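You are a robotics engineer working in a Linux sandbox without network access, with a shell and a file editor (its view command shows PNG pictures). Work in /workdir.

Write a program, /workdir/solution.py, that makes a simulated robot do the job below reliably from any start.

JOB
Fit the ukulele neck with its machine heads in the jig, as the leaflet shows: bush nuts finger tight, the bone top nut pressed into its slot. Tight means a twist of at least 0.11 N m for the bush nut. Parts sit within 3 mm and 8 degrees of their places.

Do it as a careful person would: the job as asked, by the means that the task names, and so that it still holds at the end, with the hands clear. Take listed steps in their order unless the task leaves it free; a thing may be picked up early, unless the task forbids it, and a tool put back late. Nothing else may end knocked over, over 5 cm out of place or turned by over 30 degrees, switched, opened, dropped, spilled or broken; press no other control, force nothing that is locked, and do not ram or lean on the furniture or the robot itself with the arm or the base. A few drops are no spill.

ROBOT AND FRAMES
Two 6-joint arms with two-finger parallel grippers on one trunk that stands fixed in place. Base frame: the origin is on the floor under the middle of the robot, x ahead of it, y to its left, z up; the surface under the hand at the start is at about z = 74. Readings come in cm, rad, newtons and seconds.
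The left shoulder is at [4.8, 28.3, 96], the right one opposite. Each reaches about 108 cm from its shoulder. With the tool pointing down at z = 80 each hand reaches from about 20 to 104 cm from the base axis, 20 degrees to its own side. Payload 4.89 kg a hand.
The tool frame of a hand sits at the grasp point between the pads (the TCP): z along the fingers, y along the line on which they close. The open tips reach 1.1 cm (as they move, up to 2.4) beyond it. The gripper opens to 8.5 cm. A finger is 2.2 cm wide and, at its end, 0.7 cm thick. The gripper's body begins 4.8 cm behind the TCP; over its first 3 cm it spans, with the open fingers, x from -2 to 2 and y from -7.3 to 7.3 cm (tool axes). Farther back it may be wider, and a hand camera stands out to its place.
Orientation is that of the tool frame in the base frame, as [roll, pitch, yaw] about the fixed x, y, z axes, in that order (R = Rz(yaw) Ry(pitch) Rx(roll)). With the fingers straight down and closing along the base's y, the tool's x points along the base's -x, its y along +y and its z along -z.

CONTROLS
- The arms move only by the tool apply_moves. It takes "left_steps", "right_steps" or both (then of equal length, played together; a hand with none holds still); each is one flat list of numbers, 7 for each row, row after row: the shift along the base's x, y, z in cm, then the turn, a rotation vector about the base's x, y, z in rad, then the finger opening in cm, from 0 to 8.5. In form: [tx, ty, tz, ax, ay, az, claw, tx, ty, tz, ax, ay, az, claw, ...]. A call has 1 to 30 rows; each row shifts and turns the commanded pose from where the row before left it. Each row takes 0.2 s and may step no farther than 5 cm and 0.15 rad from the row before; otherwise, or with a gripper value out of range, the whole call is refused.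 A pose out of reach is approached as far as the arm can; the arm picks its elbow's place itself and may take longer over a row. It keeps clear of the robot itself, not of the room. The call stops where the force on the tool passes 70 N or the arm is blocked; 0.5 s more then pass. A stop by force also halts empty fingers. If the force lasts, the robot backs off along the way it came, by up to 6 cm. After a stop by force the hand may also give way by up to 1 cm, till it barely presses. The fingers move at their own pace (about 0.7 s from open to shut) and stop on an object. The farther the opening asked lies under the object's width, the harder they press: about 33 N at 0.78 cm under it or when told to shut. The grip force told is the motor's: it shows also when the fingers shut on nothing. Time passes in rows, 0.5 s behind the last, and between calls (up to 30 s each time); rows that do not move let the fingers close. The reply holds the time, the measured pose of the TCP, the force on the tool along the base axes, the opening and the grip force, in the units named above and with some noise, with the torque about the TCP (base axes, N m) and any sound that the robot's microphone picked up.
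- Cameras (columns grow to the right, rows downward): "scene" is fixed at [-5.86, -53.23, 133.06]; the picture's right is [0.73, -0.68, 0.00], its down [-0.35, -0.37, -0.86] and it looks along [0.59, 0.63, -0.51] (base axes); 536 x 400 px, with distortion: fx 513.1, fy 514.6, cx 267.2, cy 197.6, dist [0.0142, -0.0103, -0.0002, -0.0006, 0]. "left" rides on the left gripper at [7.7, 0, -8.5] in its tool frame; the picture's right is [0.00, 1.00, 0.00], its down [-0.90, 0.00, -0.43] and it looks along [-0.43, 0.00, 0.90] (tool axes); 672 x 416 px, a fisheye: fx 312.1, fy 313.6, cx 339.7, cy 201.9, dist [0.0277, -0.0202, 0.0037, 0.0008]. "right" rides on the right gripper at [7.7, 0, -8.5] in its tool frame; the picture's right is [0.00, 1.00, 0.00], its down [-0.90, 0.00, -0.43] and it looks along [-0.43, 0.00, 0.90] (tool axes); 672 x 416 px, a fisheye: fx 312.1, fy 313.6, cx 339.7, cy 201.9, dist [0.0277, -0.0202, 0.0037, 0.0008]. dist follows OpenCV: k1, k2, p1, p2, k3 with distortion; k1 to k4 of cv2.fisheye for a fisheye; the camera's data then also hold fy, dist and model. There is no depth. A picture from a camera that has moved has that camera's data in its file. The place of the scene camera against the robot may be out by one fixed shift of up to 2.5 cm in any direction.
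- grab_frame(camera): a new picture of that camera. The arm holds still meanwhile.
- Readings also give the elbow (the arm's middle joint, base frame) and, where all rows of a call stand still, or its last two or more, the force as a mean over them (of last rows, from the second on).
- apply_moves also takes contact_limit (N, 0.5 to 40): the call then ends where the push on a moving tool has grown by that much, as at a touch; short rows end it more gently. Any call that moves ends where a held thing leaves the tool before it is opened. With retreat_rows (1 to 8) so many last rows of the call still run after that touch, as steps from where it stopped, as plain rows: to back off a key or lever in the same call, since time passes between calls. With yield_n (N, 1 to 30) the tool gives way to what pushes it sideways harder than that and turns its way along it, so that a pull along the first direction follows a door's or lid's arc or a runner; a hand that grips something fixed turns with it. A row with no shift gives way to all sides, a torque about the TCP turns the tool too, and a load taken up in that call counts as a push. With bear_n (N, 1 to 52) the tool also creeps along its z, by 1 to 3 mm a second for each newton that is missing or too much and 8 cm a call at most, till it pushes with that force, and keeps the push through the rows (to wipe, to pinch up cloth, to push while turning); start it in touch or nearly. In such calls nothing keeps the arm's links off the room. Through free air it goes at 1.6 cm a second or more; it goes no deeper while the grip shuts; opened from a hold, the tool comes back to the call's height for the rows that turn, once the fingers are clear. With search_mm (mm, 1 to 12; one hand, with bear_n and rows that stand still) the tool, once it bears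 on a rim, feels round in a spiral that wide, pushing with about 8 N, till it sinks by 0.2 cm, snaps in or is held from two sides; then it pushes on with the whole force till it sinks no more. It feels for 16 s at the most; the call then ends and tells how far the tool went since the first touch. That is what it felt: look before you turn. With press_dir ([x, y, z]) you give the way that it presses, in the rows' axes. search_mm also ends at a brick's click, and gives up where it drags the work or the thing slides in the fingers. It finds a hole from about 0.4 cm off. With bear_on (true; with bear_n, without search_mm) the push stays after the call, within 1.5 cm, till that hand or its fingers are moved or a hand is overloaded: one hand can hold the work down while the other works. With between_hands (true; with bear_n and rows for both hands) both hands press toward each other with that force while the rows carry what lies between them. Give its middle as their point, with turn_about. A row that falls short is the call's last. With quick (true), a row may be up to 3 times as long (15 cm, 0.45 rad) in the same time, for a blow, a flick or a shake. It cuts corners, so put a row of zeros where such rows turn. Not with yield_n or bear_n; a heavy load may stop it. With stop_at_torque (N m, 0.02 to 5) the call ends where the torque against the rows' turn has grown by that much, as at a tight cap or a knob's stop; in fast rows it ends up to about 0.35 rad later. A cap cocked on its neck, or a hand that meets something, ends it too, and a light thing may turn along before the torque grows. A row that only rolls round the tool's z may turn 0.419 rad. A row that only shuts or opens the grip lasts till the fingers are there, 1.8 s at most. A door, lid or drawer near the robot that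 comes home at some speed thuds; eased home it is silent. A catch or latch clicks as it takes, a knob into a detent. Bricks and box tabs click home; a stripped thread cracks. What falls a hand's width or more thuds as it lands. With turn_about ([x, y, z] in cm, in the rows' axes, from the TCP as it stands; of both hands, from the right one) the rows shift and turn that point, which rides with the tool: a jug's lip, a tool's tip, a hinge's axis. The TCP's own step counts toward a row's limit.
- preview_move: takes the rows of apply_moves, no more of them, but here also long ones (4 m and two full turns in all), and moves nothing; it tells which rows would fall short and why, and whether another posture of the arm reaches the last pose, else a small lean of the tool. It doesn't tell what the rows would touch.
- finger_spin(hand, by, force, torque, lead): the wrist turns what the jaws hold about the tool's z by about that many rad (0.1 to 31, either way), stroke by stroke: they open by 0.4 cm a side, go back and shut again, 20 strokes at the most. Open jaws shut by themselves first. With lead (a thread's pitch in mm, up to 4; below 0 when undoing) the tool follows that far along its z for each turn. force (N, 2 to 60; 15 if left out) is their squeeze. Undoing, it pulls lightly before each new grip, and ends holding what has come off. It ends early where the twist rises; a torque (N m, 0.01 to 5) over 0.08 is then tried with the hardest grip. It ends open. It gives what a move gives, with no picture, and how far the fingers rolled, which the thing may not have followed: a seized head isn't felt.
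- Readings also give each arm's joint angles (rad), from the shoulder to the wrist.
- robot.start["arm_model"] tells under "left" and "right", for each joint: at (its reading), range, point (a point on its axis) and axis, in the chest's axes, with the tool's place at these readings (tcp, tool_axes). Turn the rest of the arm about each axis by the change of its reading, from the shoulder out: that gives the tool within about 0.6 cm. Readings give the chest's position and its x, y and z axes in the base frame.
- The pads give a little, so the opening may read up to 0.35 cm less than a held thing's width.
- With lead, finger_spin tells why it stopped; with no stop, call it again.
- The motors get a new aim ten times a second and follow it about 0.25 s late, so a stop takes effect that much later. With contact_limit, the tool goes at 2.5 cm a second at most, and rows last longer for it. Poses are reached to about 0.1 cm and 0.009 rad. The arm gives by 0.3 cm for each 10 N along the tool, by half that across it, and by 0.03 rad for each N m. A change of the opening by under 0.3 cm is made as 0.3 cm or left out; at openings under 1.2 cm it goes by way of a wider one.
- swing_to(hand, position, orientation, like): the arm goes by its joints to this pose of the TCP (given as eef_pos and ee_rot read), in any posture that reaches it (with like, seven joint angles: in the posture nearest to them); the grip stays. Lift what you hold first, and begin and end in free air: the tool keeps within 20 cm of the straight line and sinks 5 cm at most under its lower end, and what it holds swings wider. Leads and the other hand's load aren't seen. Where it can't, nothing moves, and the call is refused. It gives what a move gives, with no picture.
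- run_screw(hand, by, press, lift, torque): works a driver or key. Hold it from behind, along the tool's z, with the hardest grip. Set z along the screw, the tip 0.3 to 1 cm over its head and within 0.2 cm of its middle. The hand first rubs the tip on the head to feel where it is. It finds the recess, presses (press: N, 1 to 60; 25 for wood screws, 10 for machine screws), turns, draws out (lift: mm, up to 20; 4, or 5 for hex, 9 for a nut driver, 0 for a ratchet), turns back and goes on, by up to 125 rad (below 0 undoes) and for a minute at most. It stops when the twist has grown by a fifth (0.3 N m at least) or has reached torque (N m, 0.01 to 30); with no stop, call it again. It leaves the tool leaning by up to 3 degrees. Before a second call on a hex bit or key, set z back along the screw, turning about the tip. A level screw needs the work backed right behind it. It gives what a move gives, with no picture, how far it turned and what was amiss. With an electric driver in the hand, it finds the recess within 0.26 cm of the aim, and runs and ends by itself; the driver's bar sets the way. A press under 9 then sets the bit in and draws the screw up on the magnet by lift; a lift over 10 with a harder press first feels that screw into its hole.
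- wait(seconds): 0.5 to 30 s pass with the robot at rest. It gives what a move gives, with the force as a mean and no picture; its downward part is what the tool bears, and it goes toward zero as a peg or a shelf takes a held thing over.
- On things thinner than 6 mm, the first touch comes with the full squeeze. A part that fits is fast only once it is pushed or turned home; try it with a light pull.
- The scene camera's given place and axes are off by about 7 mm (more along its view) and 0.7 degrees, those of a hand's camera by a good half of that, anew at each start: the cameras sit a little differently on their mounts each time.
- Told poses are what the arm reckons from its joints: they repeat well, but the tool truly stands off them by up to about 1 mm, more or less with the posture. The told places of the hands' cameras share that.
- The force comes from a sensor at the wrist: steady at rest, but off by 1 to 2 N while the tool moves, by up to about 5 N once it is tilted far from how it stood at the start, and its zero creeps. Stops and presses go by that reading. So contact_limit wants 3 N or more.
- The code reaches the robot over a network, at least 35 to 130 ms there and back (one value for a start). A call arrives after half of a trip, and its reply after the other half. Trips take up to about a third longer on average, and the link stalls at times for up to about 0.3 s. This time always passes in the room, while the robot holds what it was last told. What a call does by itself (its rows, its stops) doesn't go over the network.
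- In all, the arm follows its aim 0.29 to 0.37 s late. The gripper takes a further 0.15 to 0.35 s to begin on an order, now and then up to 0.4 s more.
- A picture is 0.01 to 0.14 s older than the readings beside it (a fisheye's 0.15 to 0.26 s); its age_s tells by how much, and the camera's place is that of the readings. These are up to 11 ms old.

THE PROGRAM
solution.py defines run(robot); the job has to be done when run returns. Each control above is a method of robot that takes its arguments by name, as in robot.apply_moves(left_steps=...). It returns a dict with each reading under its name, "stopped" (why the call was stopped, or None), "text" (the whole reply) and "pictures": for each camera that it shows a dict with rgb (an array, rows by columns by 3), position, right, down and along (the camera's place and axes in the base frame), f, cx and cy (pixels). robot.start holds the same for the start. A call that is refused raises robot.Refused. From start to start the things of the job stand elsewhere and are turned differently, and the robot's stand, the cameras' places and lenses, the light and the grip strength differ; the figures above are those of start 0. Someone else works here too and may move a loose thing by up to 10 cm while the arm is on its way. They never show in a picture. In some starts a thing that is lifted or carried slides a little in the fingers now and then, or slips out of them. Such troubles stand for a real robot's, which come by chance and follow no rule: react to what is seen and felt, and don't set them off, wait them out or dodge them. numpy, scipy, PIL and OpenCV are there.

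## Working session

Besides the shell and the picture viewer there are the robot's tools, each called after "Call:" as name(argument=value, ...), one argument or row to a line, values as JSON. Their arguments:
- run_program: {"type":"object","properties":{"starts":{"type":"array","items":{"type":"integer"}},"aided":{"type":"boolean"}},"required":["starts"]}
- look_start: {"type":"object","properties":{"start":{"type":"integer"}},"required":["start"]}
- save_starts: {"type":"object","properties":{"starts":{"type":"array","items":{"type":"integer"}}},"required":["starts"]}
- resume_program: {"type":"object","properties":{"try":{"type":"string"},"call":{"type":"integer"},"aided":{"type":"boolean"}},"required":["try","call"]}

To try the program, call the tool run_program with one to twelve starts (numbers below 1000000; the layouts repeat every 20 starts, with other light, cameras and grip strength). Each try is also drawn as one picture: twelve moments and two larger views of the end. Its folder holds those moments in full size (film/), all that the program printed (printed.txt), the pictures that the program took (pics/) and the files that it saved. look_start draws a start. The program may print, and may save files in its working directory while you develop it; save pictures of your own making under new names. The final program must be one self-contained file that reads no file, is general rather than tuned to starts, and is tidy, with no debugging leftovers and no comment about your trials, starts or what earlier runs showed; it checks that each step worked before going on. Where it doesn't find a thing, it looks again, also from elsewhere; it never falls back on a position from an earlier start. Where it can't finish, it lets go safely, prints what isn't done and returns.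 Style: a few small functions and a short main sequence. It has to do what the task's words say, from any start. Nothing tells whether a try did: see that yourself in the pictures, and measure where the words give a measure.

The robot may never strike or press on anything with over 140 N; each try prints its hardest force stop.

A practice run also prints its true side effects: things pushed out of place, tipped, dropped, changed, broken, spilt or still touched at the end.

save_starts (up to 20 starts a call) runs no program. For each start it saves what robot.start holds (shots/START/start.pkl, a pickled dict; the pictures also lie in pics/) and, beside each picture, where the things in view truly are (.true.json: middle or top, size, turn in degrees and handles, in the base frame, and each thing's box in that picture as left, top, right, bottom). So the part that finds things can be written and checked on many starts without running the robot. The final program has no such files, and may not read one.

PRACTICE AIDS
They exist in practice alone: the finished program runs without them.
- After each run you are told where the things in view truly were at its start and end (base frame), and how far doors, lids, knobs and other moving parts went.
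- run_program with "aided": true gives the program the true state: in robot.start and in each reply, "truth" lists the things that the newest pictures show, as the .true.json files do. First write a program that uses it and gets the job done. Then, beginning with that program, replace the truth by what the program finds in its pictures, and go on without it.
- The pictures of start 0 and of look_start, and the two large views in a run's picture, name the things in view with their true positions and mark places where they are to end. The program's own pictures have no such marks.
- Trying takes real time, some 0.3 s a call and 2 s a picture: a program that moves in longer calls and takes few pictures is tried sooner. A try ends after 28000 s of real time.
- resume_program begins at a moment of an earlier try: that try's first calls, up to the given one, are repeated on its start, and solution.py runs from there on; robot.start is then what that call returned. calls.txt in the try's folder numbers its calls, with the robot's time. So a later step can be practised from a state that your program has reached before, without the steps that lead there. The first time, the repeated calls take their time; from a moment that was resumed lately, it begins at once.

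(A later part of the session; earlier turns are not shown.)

```bash
cd /workdir; ls; cat build.sh; wc -l src/*; cat src/p1_geom.py src/p2_models.py
```

```text
__pycache__
build.sh
pics
runs
shots
solution.py
src
start0
tr.py
v
vt.py
#!/bin/bash
# build.sh [extra parts]: concatenates the source parts into solution.py
cd /workdir/src; cat p[0-9]_*.py "$@" > ../solution.py; python3 -m py_compile ../solution.py
   50 src/cal1.py
    7 src/cal2.py
   26 src/cal3.py
   17 src/cal4.py
   56 src/cal5.py
   67 src/collect.py
   60 src/dev.py
   91 src/p1_geom.py
   72 src/p2_models.py
  158 src/p3_view.py
   90 src/p4_hand.py
    2 src/t1.py
    8 src/t2.py
   49 src/t3.py
    8 src/t4.py
   43 src/v1.py
   43 src/vt.py
   35 src/x0.py
   36 src/x1.py
   13 src/x2.py
  931 total
"""Fits machine heads, neck, washers, bush nuts and bone nut together in the headstock jig.

Lengths are in cm, angles in rad. Each part is known by an edge model, which is fitted to
pictures of the hand cameras; each camera is first calibrated on its own fingers.
"""
from functools import cached_property
from itertools import product

import cv2
import numpy as np
from scipy import ndimage
from scipy.spatial.transform import Rotation

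X, Y, Z = np.eye(3)
PI = np.pi


# ---------------------------------------------------------------- geometry

def turn(vector):
    return Rotation.from_rotvec(vector).as_matrix()


def turn_of(matrix):
    return Rotation.from_matrix(matrix).as_rotvec()


def norm(v):
    return np.linalg.norm(v, axis=-1)


def unit(v):
    return v / (norm(v)[..., None] + 1e-12)


def wrap(angle, period=2 * PI):
    return (angle + period / 2) % period - period / 2


def bearing(v):
    return np.arctan2(v[1], v[0])


def between(a, b):
    """The angle between two unit vectors."""
    return np.arccos(np.clip(a @ b, -1, 1))


def swing(a, b):
    """The least rotation that takes unit vector a to b."""
    return turn(unit(np.cross(a, b)) * between(a, b))


def at_height(p, z):
    return np.array([p[0], p[1], z])


def span(half, step):
    return np.arange(-round(half / step), round(half / step) + 1) * step


class Pose:
    def __init__(self, p=(0, 0, 0), R=np.eye(3)):
        self.p, self.R = np.array(p, float), np.array(R, float)

    def __call__(self, points):
        return np.asarray(points) @ self.R.T + self.p

    def __mul__(self, other):
        return Pose(self(other.p), self.R @ other.R)

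    def __add__(self, shift):
        return Pose(self.p + shift, self.R)

    @property
    def inverse(self):
        return Pose(-self.p @ self.R, self.R.T)

    @property
    def up(self):
        return self.R[:, 2]

    @property
    def yaw(self):
        return bearing(self.R[:, 0])

    @property
    def tilt(self):
        return between(self.up, Z)


# ---------------------------------------------------------------- edge models
# A model is an array with a row for each edge point: place, direction, the normals of the two
# faces that meet there, and a flag for edges that show only as an outline.

def line(a, b, n1=Z, n2=Z, gap=0.15, outline_only=False):
    a, b = np.array(a, float), np.array(b, float)
    count = max(1, round(norm(b - a) / gap))
    return np.array([[*(a + (b - a) * (k + 0.5) / count), *unit(b - a), *n1, *n2, outline_only]
                     for k in range(count)])


def face(corners, z, gap=0.15, side=1):
    """The rim of a flat figure, seen from above (or from below, with side -1)."""
    points = [at_height(c, z) for c in corners]
    return np.vstack([line(a, b, side * Z, side * Z, gap) for a, b in zip(points, points[1:] + points[:1])])


def prism(corners, low, high, gap=0.15, rims=(0, 1)):
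    points = np.array([at_height(c, 0) for c in corners])
    nexts = np.roll(points, -1, 0)
    normals = unit(np.cross(nexts - points, Z))
    edges = []
    for a, b, n, before in zip(points, nexts, normals, np.roll(normals, 1, 0)):
        edges.append(line(a + low * Z, a + high * Z, n, before, gap, n @ before > 0.7))
        for rim in rims:
            z, cap = ((low, -Z), (high, Z))[rim]
            edges.append(line(a + z * Z, b + z * Z, cap, n, gap))
    return np.vstack(edges)


def ring(radius, sides=20, x=0, y=0):
    return [(x + radius * np.cos(a), y + radius * np.sin(a)) for a in np.arange(sides) * 2 * PI / sides]


def box(half_x, half_y, x=0, y=0):
    return [(x + half_x * i, y + half_y * j) for i, j in ((-1, -1), (1, -1), (1, 1), (-1, 1))]


def moved(model, pose):
    return np.hstack([pose(model[:, :3]), *(model[:, i:i + 3] @ pose.R.T for i in (3, 6, 9)), model[:, 12:]])


def outline(model):
    return np.hstack([model[:, :12], np.ones((len(model), 1))])


def walls(corners, height_x, height_y):
    """The outline of upright walls; those that face along x and along y differ in height."""
    points = [at_height(c, 0) for c in corners]
    return outline(np.vstack([line(a + h * Z, b + h * Z, Z if h else -Z, unit(np.cross(b - a, Z)), 0.2)
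                              for a, b in zip(points, points[1:] + points[:1])
                              for h in (0, height_x if a[0] == b[0] else height_y)]))


# Jig and neck: x runs toward the heel from the middle of the four pockets or holes.
GRID = [np.array([x, y, 0]) for x, y in box(2.6, 2.1)]
JIG = np.vstack([walls(box(1.145, 1.14, x, y)[::-1], 0.7, 0.33) for x, y, _ in GRID] + [walls(box(4.98, 3.98), 0.7, 0.55)])
HEADSTOCK = [(5.99, 2.09), (4.41, 3.5), (-4.55, 3.5), (-5.95, 0), (-4.55, -3.5), (4.41, -3.5), (5.99, -2.09)]
NECK = np.vstack([line((*a, 0), (*b, 0), gap=0.25) for a, b in zip(HEADSTOCK, HEADSTOCK[1:])]
                 + [face(ring(0.495, 20, x, y), 0) for x, y, _ in GRID]
                 + [face(box(0.445, 1.76, 5.49), 0.6, 0.25), face([(6.6, -1.8), (35.6, -2.3), (35.6, 2.3), (6.6, 1.8)], 0.94, 0.3)]
                 + [face(ring(0.257, 12, x), 0.94) for x in (16.5, 20.14, 24.86, 27.58, 31.11)])
# Machine head: x runs along the key from the middle of its underside.
BUTTON = [(3.3 + 0.67 * np.cos(a), 0.67 * np.sin(a) + 0.26 * np.sign(np.sin(a)) - 0.49) for a in (np.arange(16) + 0.5) * PI / 8]
HEAD = np.vstack([face(box(0.98, 0.98), 1), face(BUTTON, 0.75), prism(ring(0.47), 1.2, 2.9, rims=()),
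                  prism(ring(0.28), 3.2, 4.45, rims=(1,)),
                  moved(prism(ring(0.133, 20, -0.75, -0.49), 1.3, 2.6, rims=()), Pose(R=turn(PI / 2 * Y)))])
NUT = np.vstack([prism(ring(0.927, 6), -0.44, 0.44), face(ring(0.495), 0.44), face(ring(0.495), -0.44, side=-1)])
WASHER = np.vstack([prism(ring(0.95, 32), -0.1, 0.1, rims=(1,)), face(ring(0.52), 0.1)])
BONE = prism(box(0.29, 1.79), -0.55, 0.55)
```

```bash
cd /workdir; cat src/p3_view.py src/p4_hand.py
```

```text
# ---------------------------------------------------------------- pictures and fitting

def tip_length(width):
    """How far the fingertips reach beyond the TCP at an opening."""
    return 5.7 * np.sqrt(1 - ((width - 1.2) / 11.4) ** 2) - 3.27


class View:
    """A hand camera's picture, with the poses of camera and tool."""

    def __init__(self, picture, camera, tool=None, width=None):
        self.rgb, self.camera, self.tool, self.width = picture["rgb"], camera, tool, width
        self.focal = np.array([picture["f"], picture["fy"]])
        self.centre = np.array([picture["cx"], picture["cy"]])
        self.lens = [*picture["dist"][::-1], 1]
        self.size = np.array(self.rgb.shape[1::-1])
        lab = cv2.cvtColor(self.rgb.astype(np.float32) / 255, cv2.COLOR_RGB2Lab)
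        self.image = cv2.GaussianBlur(lab * np.float32([1, 1.3, 1.3]), (0, 0), 0.7)

    def project(self, points):
        q = (points - self.camera.p) @ self.camera.R
        radius = norm(q[..., :2]) + 1e-9
        angle = np.arctan2(radius, q[..., 2])
        return self.centre + self.focal * q[..., :2] * (angle * np.polyval(self.lens, angle ** 2) / radius)[..., None]

    def sample(self, pixels, image=None):
        pixels = pixels.astype(np.float32)
        return cv2.remap(self.image if image is None else image, pixels[..., 0], pixels[..., 1], cv2.INTER_CUBIC)

    def sees(self, points):
        """Which points lie in the picture and not behind the gripper."""
        pixels = self.project(points)
        seen = (pixels > 6).all(-1) & (pixels < self.size - 6).all(-1) & (norm(pixels - self.centre) < 320)
        if self.tool is None:
            return seen
        eye, tip, half = self.tool.inverse(self.camera.p), tip_length(self.width), self.width / 2
        rays = self.tool.inverse(points) - eye + 1e-9
        blocks = [((-1.15, half - 0.04, -9), (1.15, half + 0.8, tip + 0.03)),
                  ((-0.9, half + 0.5, -9), (0.9, half + 1.5, tip - 0.7)),
                  ((-2.1, max(half - 1.5, 0), -9), (2.1, half + 4.5, tip - 3.7)), ((-3.8, 0, -9), (3.8, 7, -6.3))]
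        for (low, high), side in product(blocks, (1, -1)):
            a, b = (np.multiply(low, (1, side, 1)) - eye) / rays, (np.multiply(high, (1, side, 1)) - eye) / rays
            seen &= np.minimum(a, b).max(-1) > np.minimum(np.maximum(a, b).min(-1), 1)
        return seen

    def edges(self, model, pose):
        """The model's visible edge points, their pixels and the unit normals in the picture."""
        to_eye = unit(pose.inverse(self.camera.p) - model[:, :3])
        first, second = ((to_eye * model[:, i:i + 3]).sum(1) > 0 for i in (6, 9))
        model = model[np.where(model[:, 12], first ^ second, first | second)]
        model = model[self.sees(pose(model[:, :3]))]
        points = pose(model[:, :3])
        pixels = self.project(points)
        along = self.project(points + 0.01 * model[:, 3:6] @ pose.R.T) - pixels
        length = norm(along) * norm(points - self.camera.p) / (0.01 * self.focal[0])
        return points, pixels, unit(along)[:, ::-1] * (1, -1), np.minimum(length, 1)

    def nearest_edge(self, pixels, normals, reach):
        """Along each normal, the offset of the likeliest edge (pixels) and its contrast."""
        steps = span(reach + 1, 0.5)
        across = pixels[:, None] + steps[:, None] * normals[:, None]
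        profile = sum(self.sample(across + k * normals[:, None, ::-1] * (1, -1)) for k in (-1, 0, 1)) / 3
        slope = norm(profile[:, 2:] - profile[:, :-2])
        before, here, after = slope[:, :-2], slope[:, 1:-1], slope[:, 2:]
        merit = (here >= np.maximum(before, after)) * np.sqrt(here) * np.exp(-0.5 * (steps[2:-2] / reach) ** 2)
        best = np.arange(len(pixels)), merit.argmax(1)
        fine = 0.25 * (after - before)[best] / (2 * here - before - after + 1e-6)[best]
        return steps[2:-2][best[1]] + np.clip(fine, -0.25, 0.25), here[best] * (merit[best] > 0)

    @cached_property
    def edge_maps(self):
        """For eight directions, how clearly an edge runs across each pixel (0 to 1)."""
        dx, dy = (cv2.Sobel(self.image, -1, *order) / 8 for order in ((1, 0), (0, 1)))
        xx, xy, yy = ((a * b) @ np.ones(3, np.float32) for a, b in ((dx, dx), (dx, dy), (dy, dy)))
        power = xx + yy + 1e-6
        maps = [(xx * c * c + 2 * xy * c * s + yy * s * s) / power for c, s in np.float32(ring(1, 16)[:8])]
        return np.array([cv2.dilate(m ** 3 * power / (power + CONTRAST ** 2), np.ones((3, 3))) for m in maps])


CONTRAST = 3.0
FREE = (1, 1, 1, 0.5, 0.5, 0.5)
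LEVEL = (1, 1, 1, 0.001, 0.001, 0.5)


def fit(model, pose, views, give=FREE, reaches=(4, 3, 2, 2)):
    """Pulls the model onto the edges in the views; `give` is how far each freedom may yield."""
    start = pose
    for reach in reaches:
        rows, offsets, weights = [np.zeros((0, 6))], [[]], [[]]
        for view in views:
            points, pixels, normals, length = view.edges(model, pose)
            if len(points):
                offset, contrast = view.nearest_edge(pixels, normals, reach)
                slope = ((view.project(points[:, None] + 0.01 * np.eye(3)) - pixels[:, None]) * normals[:, None]).sum(-1)
                rows.append(100 * np.hstack([slope, np.cross(points - pose.p, slope)]))
                offsets.append(offset)
                weights.append(length * contrast ** 2 / (contrast ** 2 + CONTRAST ** 2))
        rows, offsets, weights = map(np.concatenate, (rows, offsets, weights))
        stiffness, step = 1 / np.square(give), np.zeros(6)
        drift = np.r_[pose.p - start.p, turn_of(pose.R @ start.R.T)]
        for scale in (reach, reach / 2, reach / 4, reach / 4):
            w = weights / (1 + ((offsets - rows @ step) / scale) ** 2)
            step = np.linalg.solve(rows.T * w @ rows + np.diag(stiffness), rows.T * w @ offsets - stiffness * drift)
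        pose = Pose(pose.p + step[:3], turn(step[3:]) @ pose.R)
    return pose


def match(model, pose, views):
    """The share of the model's visible edges that the views bear out."""
    found, total = 0, 10
    for view in views:
        points, pixels, normals, length = view.edges(model, pose)
        if len(points):
            offset, contrast = view.nearest_edge(pixels, normals, 2)
            found += length @ (np.exp(-0.5 * (offset / 0.8) ** 2) * contrast ** 2 / (contrast ** 2 + CONTRAST ** 2))
            total += length.sum()
    return found / total


def search(model, views, poses, shifts, give=FREE, keep=6):
    """Tries the model in these poses with all the shifts, refines the best and gives (match, pose)."""
    trials = []
    for pose in poses:
        votes, total = np.zeros(len(shifts)), 10
        for view in views:
            _, pixels, normals, length = view.edges(model, pose)
            direction = np.rint(np.arctan2(normals[:, 1], normals[:, 0]) * 8 / PI).astype(int) % 8
            index = direction * view.size.prod() + np.rint(pixels).astype(int) @ (1, view.size[0])
            slides = np.rint(view.project(pose.p + shifts) - view.project(pose.p)).astype(int) @ (1, view.size[0])
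            votes += view.edge_maps.take(slides[:, None] + index, mode="clip") @ length
            total += length.sum()
        trials.append((votes.max() / total, pose + shifts[votes.argmax()]))
    trials.sort(key=lambda trial: -trial[0])
    poses = [fit(model, pose, views, give) for _, pose in trials[:keep]]
    return max(((match(model, pose, views), pose) for pose in poses), key=lambda trial: trial[0])


def shifts(half_xy, step, heights=(0,)):
    return np.array(list(product(span(half_xy, step), span(half_xy, step), heights)))


FINGERS = np.vstack([line(np.multiply(a, (1, side, 1)), np.multiply(b, (1, side, 1)), X, X, 0.1) for side in (1, -1)
                     for a, b in (((1.087, 4.40, 0.818), (1.087, 4.86, 0.818)),
                                  ((0.75, 4.272, 1.120), (-0.75, 4.272, 1.112)),
                                  ((-1.096, 4.272, 0.6), (-1.078, 4.272, -2.4)),
                                  ((1.088, 4.429, 0.6), (1.106, 4.429, -2.4)),
                                  ((1.088, 4.942, 0.6), (1.106, 4.942, -2.4)),
                                  ((1.107, 4.48, -2.623), (1.107, 4.87, -2.623)))])


def camera_mount(pictures, told):
    """The camera's true pose on the tool, from where the open fingers show in its pictures."""
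    view = View(dict(pictures[0], rgb=np.median([p["rgb"] for p in pictures], 0)), told)
    guesses = [Pose(p) for p in shifts(1.2, 0.3, span(1.2, 0.3))]
    quality, fingers = search(FINGERS, [view], guesses, shifts(0.14, 0.07), (1, 1, 1, 0.02, 0.02, 0.02), 12)
    return quality, fit(FINGERS, fingers, [view], (1, 1, 1, 0.1, 0.1, 0.1), (2, 2, 2)).inverse * told


# ---------------------------------------------------------------- the hands

OPEN = 8.5
TABLE = 74.0
TRAVEL = 88.0


def pointing(yaw, pitch=0):
    """The tool's axes with the fingers down and, at yaw 0, the camera on the robot's side."""
    return turn(yaw * Z) @ turn(pitch * Y) @ np.diag([-1, 1, -1])


class Hand:
    def __init__(self, robot, side):
        self.robot, self.side, self.claw = robot, side, OPEN
        self.base = at_height(robot.start["arm_model"][side]["point"][0], 0)
        self.note(robot.start)

    def note(self, reply):
        self.reply, self.stopped = reply, reply["stopped"]
        self.pose = Pose(reply[f"{self.side}_eef_pos"], Rotation.from_euler("xyz", reply[f"{self.side}_ee_rot"]).as_matrix())
        self.width = reply[f"{self.side}_grip_width"]

    def distance(self, point):
        return norm(at_height(point, 0) - self.base)

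    def heading(self, point):
        return bearing(point - self.base)

    def wrist(self, pose):
        """The last joint's turn from its middle at a tool pose."""
        return wrap(bearing(pose.R[:, 1]) - PI / 2 - self.heading(pose.p))

    def rows(self, rows, **options):
        for i in range(0, len(rows), 30):
            steps = [float(v) for row in rows[i:i + 30] for v in (*row, self.claw)]
            self.note(self.robot.apply_moves(**{f"{self.side}_steps": steps}, **options))
            if self.stopped:
                break

    def go(self, target, step=4.5, rest=0, **options):
        """Moves straight to the target, turning the way round that the wrist allows."""
        first, last = (self.heading(pose.p) + self.wrist(pose) for pose in (self.pose, target))
        start = turn(-first * Z) @ self.pose.R
        lean = turn_of(turn(-last * Z) @ target.R @ start.T)
        count = int(max(norm(target.p - self.pose.p) / step, (abs(last - first) + norm(lean)) / 0.145)) + 1
        axes = [turn((first + (last - first) * k) * Z) @ turn(lean * k) @ start for k in np.linspace(0, 1, count + 1)]
        rows = [np.r_[(target.p - self.pose.p) / count, turn_of(b @ a.T)] for a, b in zip(axes, axes[1:])]
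        self.rows(rows + [np.zeros(6)] * rest, **options)

    def settle(self, target, within=0.04):
        """Moves to the target and corrects until the tool stands over it closely."""
        self.go(target, 1, rest=2)
        for _ in range(8):
            askew = norm(turn_of(target.R @ self.pose.R.T)) > 0.011
            if norm((target.p - self.pose.p)[:2]) < within and not askew:
                break
            self.go(Pose(self.pose.p + 0.7 * (target.p - self.pose.p), target.R if askew else self.pose.R), rest=1)

    def travel(self, target, height=TRAVEL):
        """Goes up, across and down to the target."""
        if self.pose.p[2] < height - 0.5:
            self.go(Pose(at_height(self.pose.p, height), self.pose.R), 2)
        self.go(Pose(at_height(target.p, max(height, target.p[2])), target.R))
        self.go(target, 2, rest=2)

    def feel(self, shift, step=0.15, limit=3):
        """Moves gently by the shift and tells how much of it a touch has cut off."""
        target = self.pose + shift
        self.go(target, step, contact_limit=limit)
        return (target.p - self.pose.p) @ unit(shift)

    def grip(self, claw):
        self.claw = claw
        self.rows([np.zeros(6)] * 2)

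    def park(self):
        self.travel(Pose((45, 1.2 * self.base[1], 100), pointing(0)), 95)

    def picture(self):
        return self.robot.grab_frame(camera=self.side)["pictures"][self.side]

    def look(self):
        return View(self.picture(), self.pose * self.mount, self.pose, self.width)

    def look_inside(self):
        """A view in the tool's frame."""
        return View(self.picture(), self.mount, Pose(), self.width)
```

```bash
cd /workdir; cat src/x0.py src/x1.py src/x2.py; cat dev.py
```

```text
# ---- dev helpers
import pickle, time, os
np.set_printoptions(suppress=True,precision=3,linewidth=200)
Pose.__repr__=lambda s:f"<{s.p.round(2)} yaw {np.degrees(s.yaw):.1f} tilt {np.degrees(s.tilt):.1f}>"
def spread(step,most):
    out=[np.eye(3)]
    for t in np.arange(step,most+1e-6,step):
        n=round(2*PI*np.sin(t)/step);out+=[turn(t*np.array([*c,0])) for c in ring(1,n)]
    return out
ROT={'head':[turn(a*Z) for a in np.arange(72)*PI/36],'nut':[R@turn(a*Z) for R in spread(PI/10,PI/2) for a in(0,PI/9,-PI/9)],'washer':spread(.2,.6),
 'bone':[turn(a*Z)@turn(b*X)@turn(c*Y) for a in np.arange(24)*PI/24 for b in(-.4,-.2,0,.2,.4) for c in(0,PI/2)]}
MOD=dict(head=HEAD,nut=NUT,washer=WASHER,bone=BONE)
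TRUTH={}
def watch(robot):
    g=robot.grab_frame
    def grab(camera):
        r=g(camera=camera);TRUTH['now']=r.get('truth',[]);return r
    robot.grab_frame=grab
def truth(name): return [t for t in TRUTH['now'] if name in t['name']]
def ptruth(name): print('   truth',name,[(t['centre'],t['yaw'],t['tilt']) for t in truth(name)])
def told(h,pic): return h.pose.inverse*Pose(pic['position'],Rotation.from_matrix(np.array([pic['right'],pic['down'],pic['along']]).T).as_matrix())
def around(h,c,z=84):
    V=[];k=1 if h.wrist(h.pose)<0 else -1
    for i,yaw in enumerate((-1.6*k,0,1.6*k)):
        T=Pose(at_height(c,z),pointing(h.heading(c)+yaw))
        h.go(T,rest=2) if i else h.travel(T)
        V.append(h.look())
    return V
def txt(h): print('   ',h.side,'t',h.reply['time'],h.pose,'w',h.width,'F',h.reply[h.side+'_ft_force'],'T',h.reply[h.side+'_torque'],'stop',h.stopped)
def savev(name,V): pickle.dump([dict(rgb=v.rgb,f=v.focal[0],fy=v.focal[1],cx=v.centre[0],cy=v.centre[1],dist=v.lens[-2::-1],cam=(v.camera.p,v.camera.R),tool=(v.tool.p,v.tool.R),width=v.width) for v in V],open(name+'.pkl','wb'))
def savestate(hands,**kw): pickle.dump(dict(mount={h.side:(h.mount.p,h.mount.R) for h in hands},jig={h.side:(h.jig.p,h.jig.R) for h in hands},**kw),open('state.pkl','wb'))
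def loadstate(robot,d):
    S=pickle.load(open(f'/workdir/runs/{d}/state.pkl','rb'));watch(robot);H=[Hand(robot,s) for s in('left','right')]
    for h in H: h.mount=Pose(*S['mount'][h.side]);h.jig=Pose(*S['jig'][h.side])
    return H
def run(robot):
    watch(robot);L,R=Hand(robot,'left'),Hand(robot,'right');J0=Pose([64,9.6,75.2],turn(-PI/2*Z))
    L.park()
    for h in (R,L):
        pic=robot.start['pictures'][h.side];h.mount=told(Hand(robot,h.side),pic)
        V=around(h,J0.p);q,m=camera_mount([dict(pic,rgb=v.rgb) for v in V]+[pic],h.mount);h.mount=m
        for v in V: v.camera=v.tool*m
        q2,h.jig=search(JIG,V,[J0],shifts(.4,.1),LEVEL);print(h.side,q,q2,h.jig)
        if h is R: h.park()
    savestate([L,R])
    h=L
    for k,(x,y,yaw) in enumerate([(49.7,.7,-60),(52.2,16.6,-58),(50.1,26,55),(60.1,23,54)]):
        c=np.array([x,y,74])-1.5*turn(np.radians(yaw+90)*Z)@X
        for _ in range(3):
            V=around(h,c);q,P=search(HEAD,V,[Pose(c,R_) for R_ in ROT['head']],shifts(.8,.1),LEVEL);print('head',k,q,P)
            if q>.45: break
            t=min(truth('machine'),key=lambda t:norm(t['centre']-c));c=at_height(t['centre'],74)-1.5*turn(np.radians(t['yaw']+90)*Z)@X
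        G=h.jig*Pose(GRID[k],turn(np.sign(GRID[k][1])*PI/2*Z))
        opts=[Pose((0,0,1.3+2.43),pointing(PI+d)) for d in(0,.4,-.4,.8,-.8)]
        g=[g for g in opts if max(abs(h.wrist(P*g)),abs(h.wrist(G*g)))<2.9][0]
        h.claw=2.6;T=P*g
        h.go(T+4*Z);h.settle(T+4*Z,.08);h.feel(-4*Z,.4);h.grip(0)
        held=h.pose.inverse*P;held.p[1]=0
        h.travel(G*held.inverse+2*Z);v=h.look_inside();q,held2=search(HEAD,[v],[held*Pose(R=turn(a*Z)) for a in span(.3,.05)],shifts(0,1),(.1,.002,.002,.001,.001,.3));print('  in hand',held,held2,q);held=held2
        T=G*held.inverse;h.settle(T+1*Z);print('  miss',(T+Z).p-h.pose.p);print('  feel',h.feel(-1.3*Z,.1),G.inverse*h.pose*held)
        h.grip(2.2);h.go(h.pose+5*Z,1);h.claw=OPEN
    V=around(h,h.jig.p,85);savev('heads',V);ptruth('machine')
    for k in range(4):
        G=h.jig*Pose(GRID[k],turn(np.sign(GRID[k][1])*PI/2*Z));P=fit(HEAD,G,V,LEVEL);print(G.inverse*P,match(HEAD,P,V))
    h.park()

    h=R;N0=Pose([41,9.65,76.8],turn(-PI/2*Z));V=around(h,N0((5,0,0)),87);q,N=search(NECK,V,[N0],shifts(.4,.1));print('neck',q,N)
    g=Pose((14.5,0,-.35+tip_length(4)),pointing(PI));print(h.wrist(N*g),h.wrist(h.jig*g))
    h.claw=6.5;h.travel(N*g+3*Z);h.look();h.settle(N*g+3*Z);print(h.feel(-3*Z,.3));h.rows([np.zeros(6)]*4);txt(h);h.grip(0);txt(h);held=h.pose.inverse*N
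    h.go(h.pose+8*Z,1,rest=5);txt(h);print(h.reply['right_mean force'])
    savestate([L,R],held=(held.p,held.R))
def run(robot):
    L,R=loadstate(robot,'019_start20');R.claw=0
    z=R.pose.p[2];R.feel(-.5*Z,.05,8);print(R.pose.p[2]-z);R.grip(6);R.go(R.pose+7*Z,1);R.claw=OPEN;R.park()
    h=L;V=around(h,h.jig((1,0,0)),86);N=fit(NECK,h.jig*Pose((0,0,2.45)),V);print('neck',h.jig.inverse*N,match(NECK,N,V));ptruth('neck');savev('neck',V)
    savestate([L,R],neck=(N.p,N.R))
    for k,y in enumerate((-7.5,-11.7,-15.9,-20.1)):
        c=np.array([53.3,y,75.7]);h.claw=OPEN;V=around(h,c);q,P=search(WASHER,V,[Pose(c)],shifts(.4,.1),(1,1,1,.2,.2,.001));print('washer',q,P)
        T=Pose(P.p+(2.42-.3)*Z,pointing(0));h.claw=3;h.go(T+2*Z);h.settle(T+2*Z,.08);f=h.feel(-2*Z,.3);h.grip(0)
        held=h.pose.inverse*Pose(P.p);held.p[1]=0;G=Pose(N(GRID[k]))+.1*Z
        h.go(h.pose+7*Z,1.5);h.travel(G*held.inverse+3*Z,86);v=h.look_inside();savev(f'w{k}',[v]);q,held2=search(WASHER,[v],[held],shifts(0,1),(.1,.002,.002,.001,.001,.001));print('  in hand',f,h.width,held,held2,q)
        T=G*held.inverse+[0,(0,.05,.1,.15)[k],0];h.settle(T+1.2*Z);print('  feel',h.feel(-1.4*Z,.08),(h.pose*held).p-G.p,h.reply['left_ft_force']);h.look();ptruth('washer')
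        h.grip(2.6);h.go(h.pose+5*Z,1);h.look();ptruth('washer')
    h.claw=OPEN;V=around(h,h.jig((1,0,0)),85);savev('washers',V)cat: dev.py: No such file or directory
```

```bash
cd /workdir; cat src/dev.py; cat src/collect.py; cat tr.py; cat vt.py; ls runs; ls shots/0 shots/0/pics
```

```text
import sys,glob,pickle,time,os
os.environ['OMP_NUM_THREADS']='1';os.environ['OPENBLAS_NUM_THREADS']='1'
for f in sorted(glob.glob('/workdir/src/p[0-9]_*.py')): exec(compile(open(f).read(),f,'exec'))
from vt import tile
np.set_printoptions(suppress=True,precision=3,linewidth=200)
Pose.__repr__=lambda s:f"<{s.p.round(2)} yaw {np.degrees(s.yaw):.1f} tilt {np.degrees(s.tilt):.1f}>"
def loadrun(d):
    LOG,TR=pickle.load(open(d+'/log.pkl','rb'))
    fs=sorted(f for f in glob.glob(d+'/pics/*.png') if '/000_' not in f)
    assert len(fs)==len(LOG)
    for f,p in zip(fs,LOG):
        p['file']=f;p['tool']=Pose(p['p'],p['R']);p['told']=Pose(p['position'],Rotation.from_matrix(np.array([p['right'],p['down'],p['along']]).T).as_matrix())
        p['rgb']=cv2.imread(f)[:,:,::-1].copy()
    if os.path.exists(d+'/mount.pkl'): M={k:Pose(*v) for k,v in pickle.load(open(d+'/mount.pkl','rb')).items()}
    else:
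        M={}
        for side in('left','right'):
            ps=[p for p in LOG if p['side']==side and p['tag']=='survey'];q,M[side]=camera_mount(ps,ps[0]['tool'].inverse*ps[0]['told']);print(d,side,round(q,2),M[side].p,np.degrees(Rotation.from_matrix(M[side].R).as_euler('xyz')))
        pickle.dump({k:(m.p,m.R) for k,m in M.items()},open(d+'/mount.pkl','wb'))
    for p in LOG: p['mount']=M[p['side']]
    return LOG,TR
def view(p): return View(p,p['tool']*p['mount'],p['tool'],p['width'])
def groups(LOG,name):
    ps=[p for p in LOG if p['tag']==name];return [ps[i:i+3] for i in range(0,len(ps),3)]
def draw(v,model,pose,half=45,S=4,c=None,dots=True):
    c=np.round(v.project(pose.p if c is None else c)).astype(int)
    im=cv2.warpAffine(v.rgb[:,:,::-1].astype(np.uint8),np.array([[S,0,S*(half-c[0])],[0,S,S*(half-c[1])]],float),(2*half*S,2*half*S),flags=cv2.INTER_CUBIC)
    if model is not None and dots:
        for q in v.edges(model,pose)[1]: cv2.circle(im,tuple(np.round((q-c+half)*S).astype(int)),1,(0,255,0),-1)
    return im
def flat(v,pose,x0,x1,y0,y1,z=0,res=.02,grid=1):
    xs=np.arange(x0,x1,res);ys=np.arange(y1,y0,-res);P=pose(np.stack([*np.meshgrid(xs,ys),np.full((len(ys),len(xs)),z)],-1))
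    im=v.sample(v.project(P),np.ascontiguousarray(v.rgb[:,:,::-1]).astype(np.uint8))
    if grid:
        o=im.copy()
        for a in np.arange(np.ceil(x0),x1,grid): k=int(round((a-x0)/res));cv2.line(o,(k,0),(k,9999),(255,255,0),1);cv2.putText(im,'%g'%a,(k+1,10),0,.35,(0,0,255),1)
        for a in np.arange(np.ceil(y0),y1,grid): k=int(round((y1-a)/res));cv2.line(o,(0,k),(9999,k),(255,255,0),1);cv2.putText(im,'%g'%a,(0,k-1),0,.35,(0,0,255),1)
        im=cv2.addWeighted(im,.8,o,.2,0)
    return im
def fitdims(f,D,S,cols=range(6),iters=4):
    D=np.array(D,float)
    for it in range(iters):
        A=[];b=[];m=f(D);dm=[]
        for e in np.eye(len(D)):
            for h in(1e-4,-1e-4):
                m2=f(D+h*e)
                if m2.shape==m.shape: dm.append((m2[:,:3]-m[:,:3])/h);break
        for s in S:
            V,P=s;s[1]=P=fit(m,P,V,reaches=(3,2));JD=[];JP=[];o=[];W=P(m[:,:3])
            for v in V:
                pts,px,n,l=v.edges(m,P)
                if not len(pts): continue
                idx=[np.argmin(norm(W-p)) for p in pts];off,c=v.nearest_edge(px,n,2.5);w=np.sqrt(l*c**2/(c**2+9)/(1+(off/.7)**2))
                sl=((v.project(pts[:,None]+.01*np.eye(3))-px[:,None])*n[:,None]).sum(-1)*100
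                JP.append(np.hstack([sl,np.cross(pts-P.p,sl)])*w[:,None]);JD.append(np.array([((d[idx]@P.R.T)*sl).sum(1) for d in dm]).T*w[:,None]);o.append(off*w)
            JP,JD,o=map(np.concatenate,(JP,JD,o));JP=JP[:,list(cols)]
            K=lambda B:B-JP@np.linalg.lstsq(JP,B,rcond=1e-4)[0];A.append(K(JD));b.append(K(o))
        D=D+np.linalg.lstsq(np.vstack(A+[np.eye(len(D))*10]),np.r_[np.concatenate(b),np.zeros(len(D))],rcond=None)[0]
    print('D',D,np.array([match(f(D),P,V) for V,P in S]));return D
def loadv(f): return [View(d,Pose(*d['cam']),Pose(*d['tool']),d['width']) for d in pickle.load(open(f,'rb'))]
import numpy as np, pickle, os, time, json
from scipy.spatial.transform import Rotation as Rot
np.set_printoptions(suppress=True,precision=3,linewidth=200)
DOWN=np.diag([-1.,1,-1])
def turn(v): return Rot.from_rotvec(v).as_matrix()
def tool(yaw=0,pitch=0): return turn([0,0,yaw])@turn([0,pitch,0])@DOWN
LOG=[]
class H:
    def __init__(s,robot,side):
        s.r=robot;s.side=side;s.take(robot.start);s.claw=8.5;s.base=np.array([6,42 if side=='left' else -42])
    def take(s,rep):
        s.p=np.array(rep[s.side+'_eef_pos']);s.R=Rot.from_euler('xyz',rep[s.side+'_ee_rot']).as_matrix();s.rep=rep
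    def az(s,p): d=np.array(p[:2])-s.base;return np.arctan2(d[1],d[0])
    def yaw(s,p,R):
        a=s.az(p);return a+(np.arctan2(-R[0,1],R[1,1])-a+np.pi)%(2*np.pi)-np.pi
    def go(s,p,R=None,claw=None,step=4.5,**kw):
        R=s.R if R is None else R
        if claw is not None: s.claw=claw
        p=np.array(p,float);y0,y1=s.yaw(s.p,s.R),s.yaw(p,R)
        A=turn([0,0,-y0])@s.R;w=Rot.from_matrix(turn([0,0,-y1])@R@A.T).as_rotvec()
        n=int(max(1,np.ceil(np.linalg.norm(p-s.p)/step),np.ceil((abs(y1-y0)+np.linalg.norm(w))/.145)))
        Rs=[turn([0,0,y0+(y1-y0)*k/n])@turn(w*k/n)@A for k in range(n+1)]
        rows=[[*((p-s.p)/n),*Rot.from_matrix(b@a.T).as_rotvec(),s.claw] for a,b in zip(Rs,Rs[1:])]
        for i in range(0,n,30):
            s.take(s.r.apply_moves(**{s.side+'_steps':[float(x) for r in rows[i:i+30] for x in r]},**kw))
        if np.linalg.norm(s.p-p)>.4 or s.rep['stopped']: print('SHORT',s.side,p,s.p,s.rep['stopped'])
    def shot(s,tag):
        g=s.r.grab_frame(camera=s.side);pic=dict(g['pictures'][s.side]);pic.update(tag=tag,side=s.side,p=s.p,R=s.R,truth=g['truth'],width=s.rep[s.side+'_grip_width'],q=s.rep[s.side+'_joint angles'])
        del pic['rgb'];LOG.append(pic)
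        for t in g['truth']: TR[(t['name'],round(t['centre'][0]),round(t['centre'][1]))]=t
    def park(s): s.go(s.p*[1,1,0]+[0,0,max(95,s.p[2])]);s.go([45,s.base[1]*1.2,100],tool())
    def reach(s,p): return np.hypot(*(np.array(p[:2])-s.base))<89
TR={}
def run(robot):
    t0=time.time()
    L=H(robot,'left');R=H(robot,'right')
    R.park()
    for h,ys in ((L,(36,14)),(R,(-30,-8))):
        for x,y in ((48,ys[0]),(69,ys[0]),(69,ys[1]),(48,ys[1])):
            h.go([x,y,95],tool(0,.2));h.shot('survey')
        h.park()
    lf=[t for t in TR.values() if t['name']=='address label'][0]['centre']
    jig=np.array([lf[0]+5.25,lf[1]-24.35,75.2])
    parts=[t for t in TR.values() if t['name'] in('machine head','bush nut','bone top nut')]+[t for t in TR.values() if t['name']=='bush washer' and (t['tilt']>3 or t['centre'][1]>lf[1]-44)]
    for h in (L,R):
        if h.reach(jig+[3,0,0]):
            h.go([*jig[:2],92]);a=h.az(jig)
            for yaw,pitch,z,d in ((-2,0,83,1),(0,0,83,1),(2,0,83,1),(1,.4,88,0),(0,-.5,81,0),(-1,.2,92,0)):
                h.go([jig[0],jig[1],z]+turn([0,0,a+yaw])@[d,0,0],tool(a+yaw,pitch));h.shot('jig')
        mine=[t for t in parts if (t['centre'][1]>jig[1]-8)==(h is L)]
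        k=1
        for t in sorted(mine,key=lambda t:t['centre'][1]):
            c=np.array(t['centre']);c[2]=84
            if t['name']=='machine head': c[:2]+=1.55*np.array([np.sin(np.radians(t['yaw'])),-np.cos(np.radians(t['yaw']))])
            for yaw in (-1.6*k,0,1.6*k):
                h.go(c,tool(h.az(c)+yaw));h.shot(t['name']);LOG[-1]['thing']=t
            k=-k
        if h is R:
            t=[t for t in TR.values() if t['name']=='ukulele neck'][0];y=np.radians(t['yaw']);u=np.array([np.cos(y),np.sin(y),0])
            for s in (0,-13):
                c=np.array(t['centre'])+u*s;c[2]=88
                if not h.reach(c): continue
                for yaw in (-1.6*k,0,1.6*k):
                    h.go(c,tool(h.az(c)+yaw));h.shot(t['name']);LOG[-1]['thing']=t
                k=-k
        h.park()
    pickle.dump((LOG,TR),open('log.pkl','wb'));print(len(LOG),'pictures',time.time()-t0)
import json,pickle,sys
def truth(s):
    out=[];seen=set()
    for c in ('scene','right','left'):
        for t in json.load(open(f'/workdir/shots/{s}/pics/000_{c}.true.json'))['things']:
            k=(t['name'],tuple(t['centre']))
            if k in seen: continue
            seen.add(k); out.append(t)
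    return out
if __name__=='__main__':
  for s in range(20):
    d=pickle.load(open(f'shots/{s}/start.pkl','rb'))
    print('== start',s,d['left_eef_pos'],d['right_eef_pos'],d['pictures']['scene']['position'], d['chest position'])
    T=truth(s)
    for n in sorted(set(t['name'] for t in T)):
        print('  ',n, ' '.join(f"{t['centre']}y{t['yaw']:.0f}"+(f"T{t['tilt']}" if t['tilt'] else '') for t in T if t['name']==n))
import json,cv2,numpy as np,glob,pickle
def load(path):
    d=json.load(open(path.replace('.png','.json')))
    d={k:(np.array(v,float) if isinstance(v,list) else v) for k,v in d.items()}
    d['rgb']=cv2.imread(path)[:,:,::-1].copy(); return d
def axes(p): return np.array([p['right'],p['down'],p['along']])
def project(p,P):
    q=(np.asarray(P,float)-p['position'])@axes(p).T
    if p['model']=='fisheye':
        r=np.hypot(q[...,0],q[...,1])+1e-9; t=np.arctan2(r,q[...,2]); k=p['dist']; t2=t*t
        s=t*(1+t2*(k[0]+t2*(k[1]+t2*(k[2]+t2*k[3]))))/r
        return np.stack([p['cx']+p['f']*q[...,0]*s,p['cy']+p['fy']*q[...,1]*s],-1)
    x=q[...,0]/q[...,2];y=q[...,1]/q[...,2];k=p['dist'];r2=x*x+y*y;s=1+k[0]*r2+k[1]*r2*r2
    return np.stack([p['cx']+p['f']*(x*s+2*k[2]*x*y+k[3]*(r2+2*x*x)),p['cy']+p['fy']*(y*s+k[2]*(r2+2*y*y)+2*k[3]*x*y)],-1)
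def ray(p,uv):
    uv=np.asarray(uv,float);x=(uv[...,0]-p['cx'])/p['f'];y=(uv[...,1]-p['cy'])/p['fy'];rd=np.hypot(x,y)+1e-9;t=rd.copy();k=p['dist']
    for _ in range(8):
        t2=t*t;t=rd/(1+t2*(k[0]+t2*(k[1]+t2*(k[2]+t2*k[3]))))
    return np.stack([x/rd*np.sin(t),y/rd*np.sin(t),np.cos(t)],-1)@axes(p)
def onplane(p,uv,z):
    d=ray(p,uv);return p['position']+d*((z-p['position'][2])/d[...,2])[...,None]
def plane(p,O,U,V,hu,hv,res=.02,grid=1,lab=True):
    """image right = U, image up = V"""
    u=np.arange(-hu,hu,res);v=np.arange(hv,-hv,-res)
    P=np.array(O,float)+u[None,:,None]*np.array(U,float)+v[:,None,None]*np.array(V,float)
    m=project(p,P).astype(np.float32)
    im=cv2.remap(p['rgb'][:,:,::-1],m[...,0],m[...,1],cv2.INTER_CUBIC).copy()
    if grid:
        o=im.copy()
        for a in np.arange(-int(hu/grid)*grid,hu,grid):
            x=int(round((a+hu)/res));cv2.line(o,(x,0),(x,im.shape[0]),(255,255,0),1)
            if lab: cv2.putText(im,f'{a+np.dot(O,U):.1f}',(x+1,10),0,.35,(0,0,255),1)
        for a in np.arange(-int(hv/grid)*grid,hv,grid):
            y=int(round((hv-a)/res));cv2.line(o,(0,y),(im.shape[1],y),(255,255,0),1)
            if lab: cv2.putText(im,f'{a+np.dot(O,V):.1f}',(0,y-1),0,.35,(0,0,255),1)
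        im=cv2.addWeighted(im,.75,o,.25,0)
    return im
def top(p,x,y,z,hx,hy,res=.02,grid=1): return plane(p,[x,y,z],[0,-1,0],[1,0,0],hy,hx,res,grid)
def tile(ims,n):
    h=max(i.shape[0] for i in ims);w=max(i.shape[1] for i in ims)
    ims=[cv2.copyMakeBorder(i,0,h-i.shape[0]+2,0,w-i.shape[1]+2,0) for i in ims]
    while len(ims)%n: ims.append(ims[0]*0)
    return np.vstack([np.hstack(ims[i:i+n]) for i in range(0,len(ims),n)])
002_start1
003_start0
004_start0
005_start0
006_start0
006_start1
006_start12
006_start2
007_start0
008_start0
009_start0
010_start0
011_start0
012_start0
013_start20
013_start40
013_start60
013_start80
014_start0
014_start100
014_start120
014_start140
014_start40
014_start80
015_start80
016_start80
017_start80
018_start100
018_start20
018_start60
018_start80
019_start20
020_start20
021_start20
shots/0:
pics
start.pkl

shots/0/pics:
000_left.json
000_left.png
000_left.true.json
000_right.json
000_right.png
000_right.true.json
000_scene.json
000_scene.png
000_scene.true.json
```

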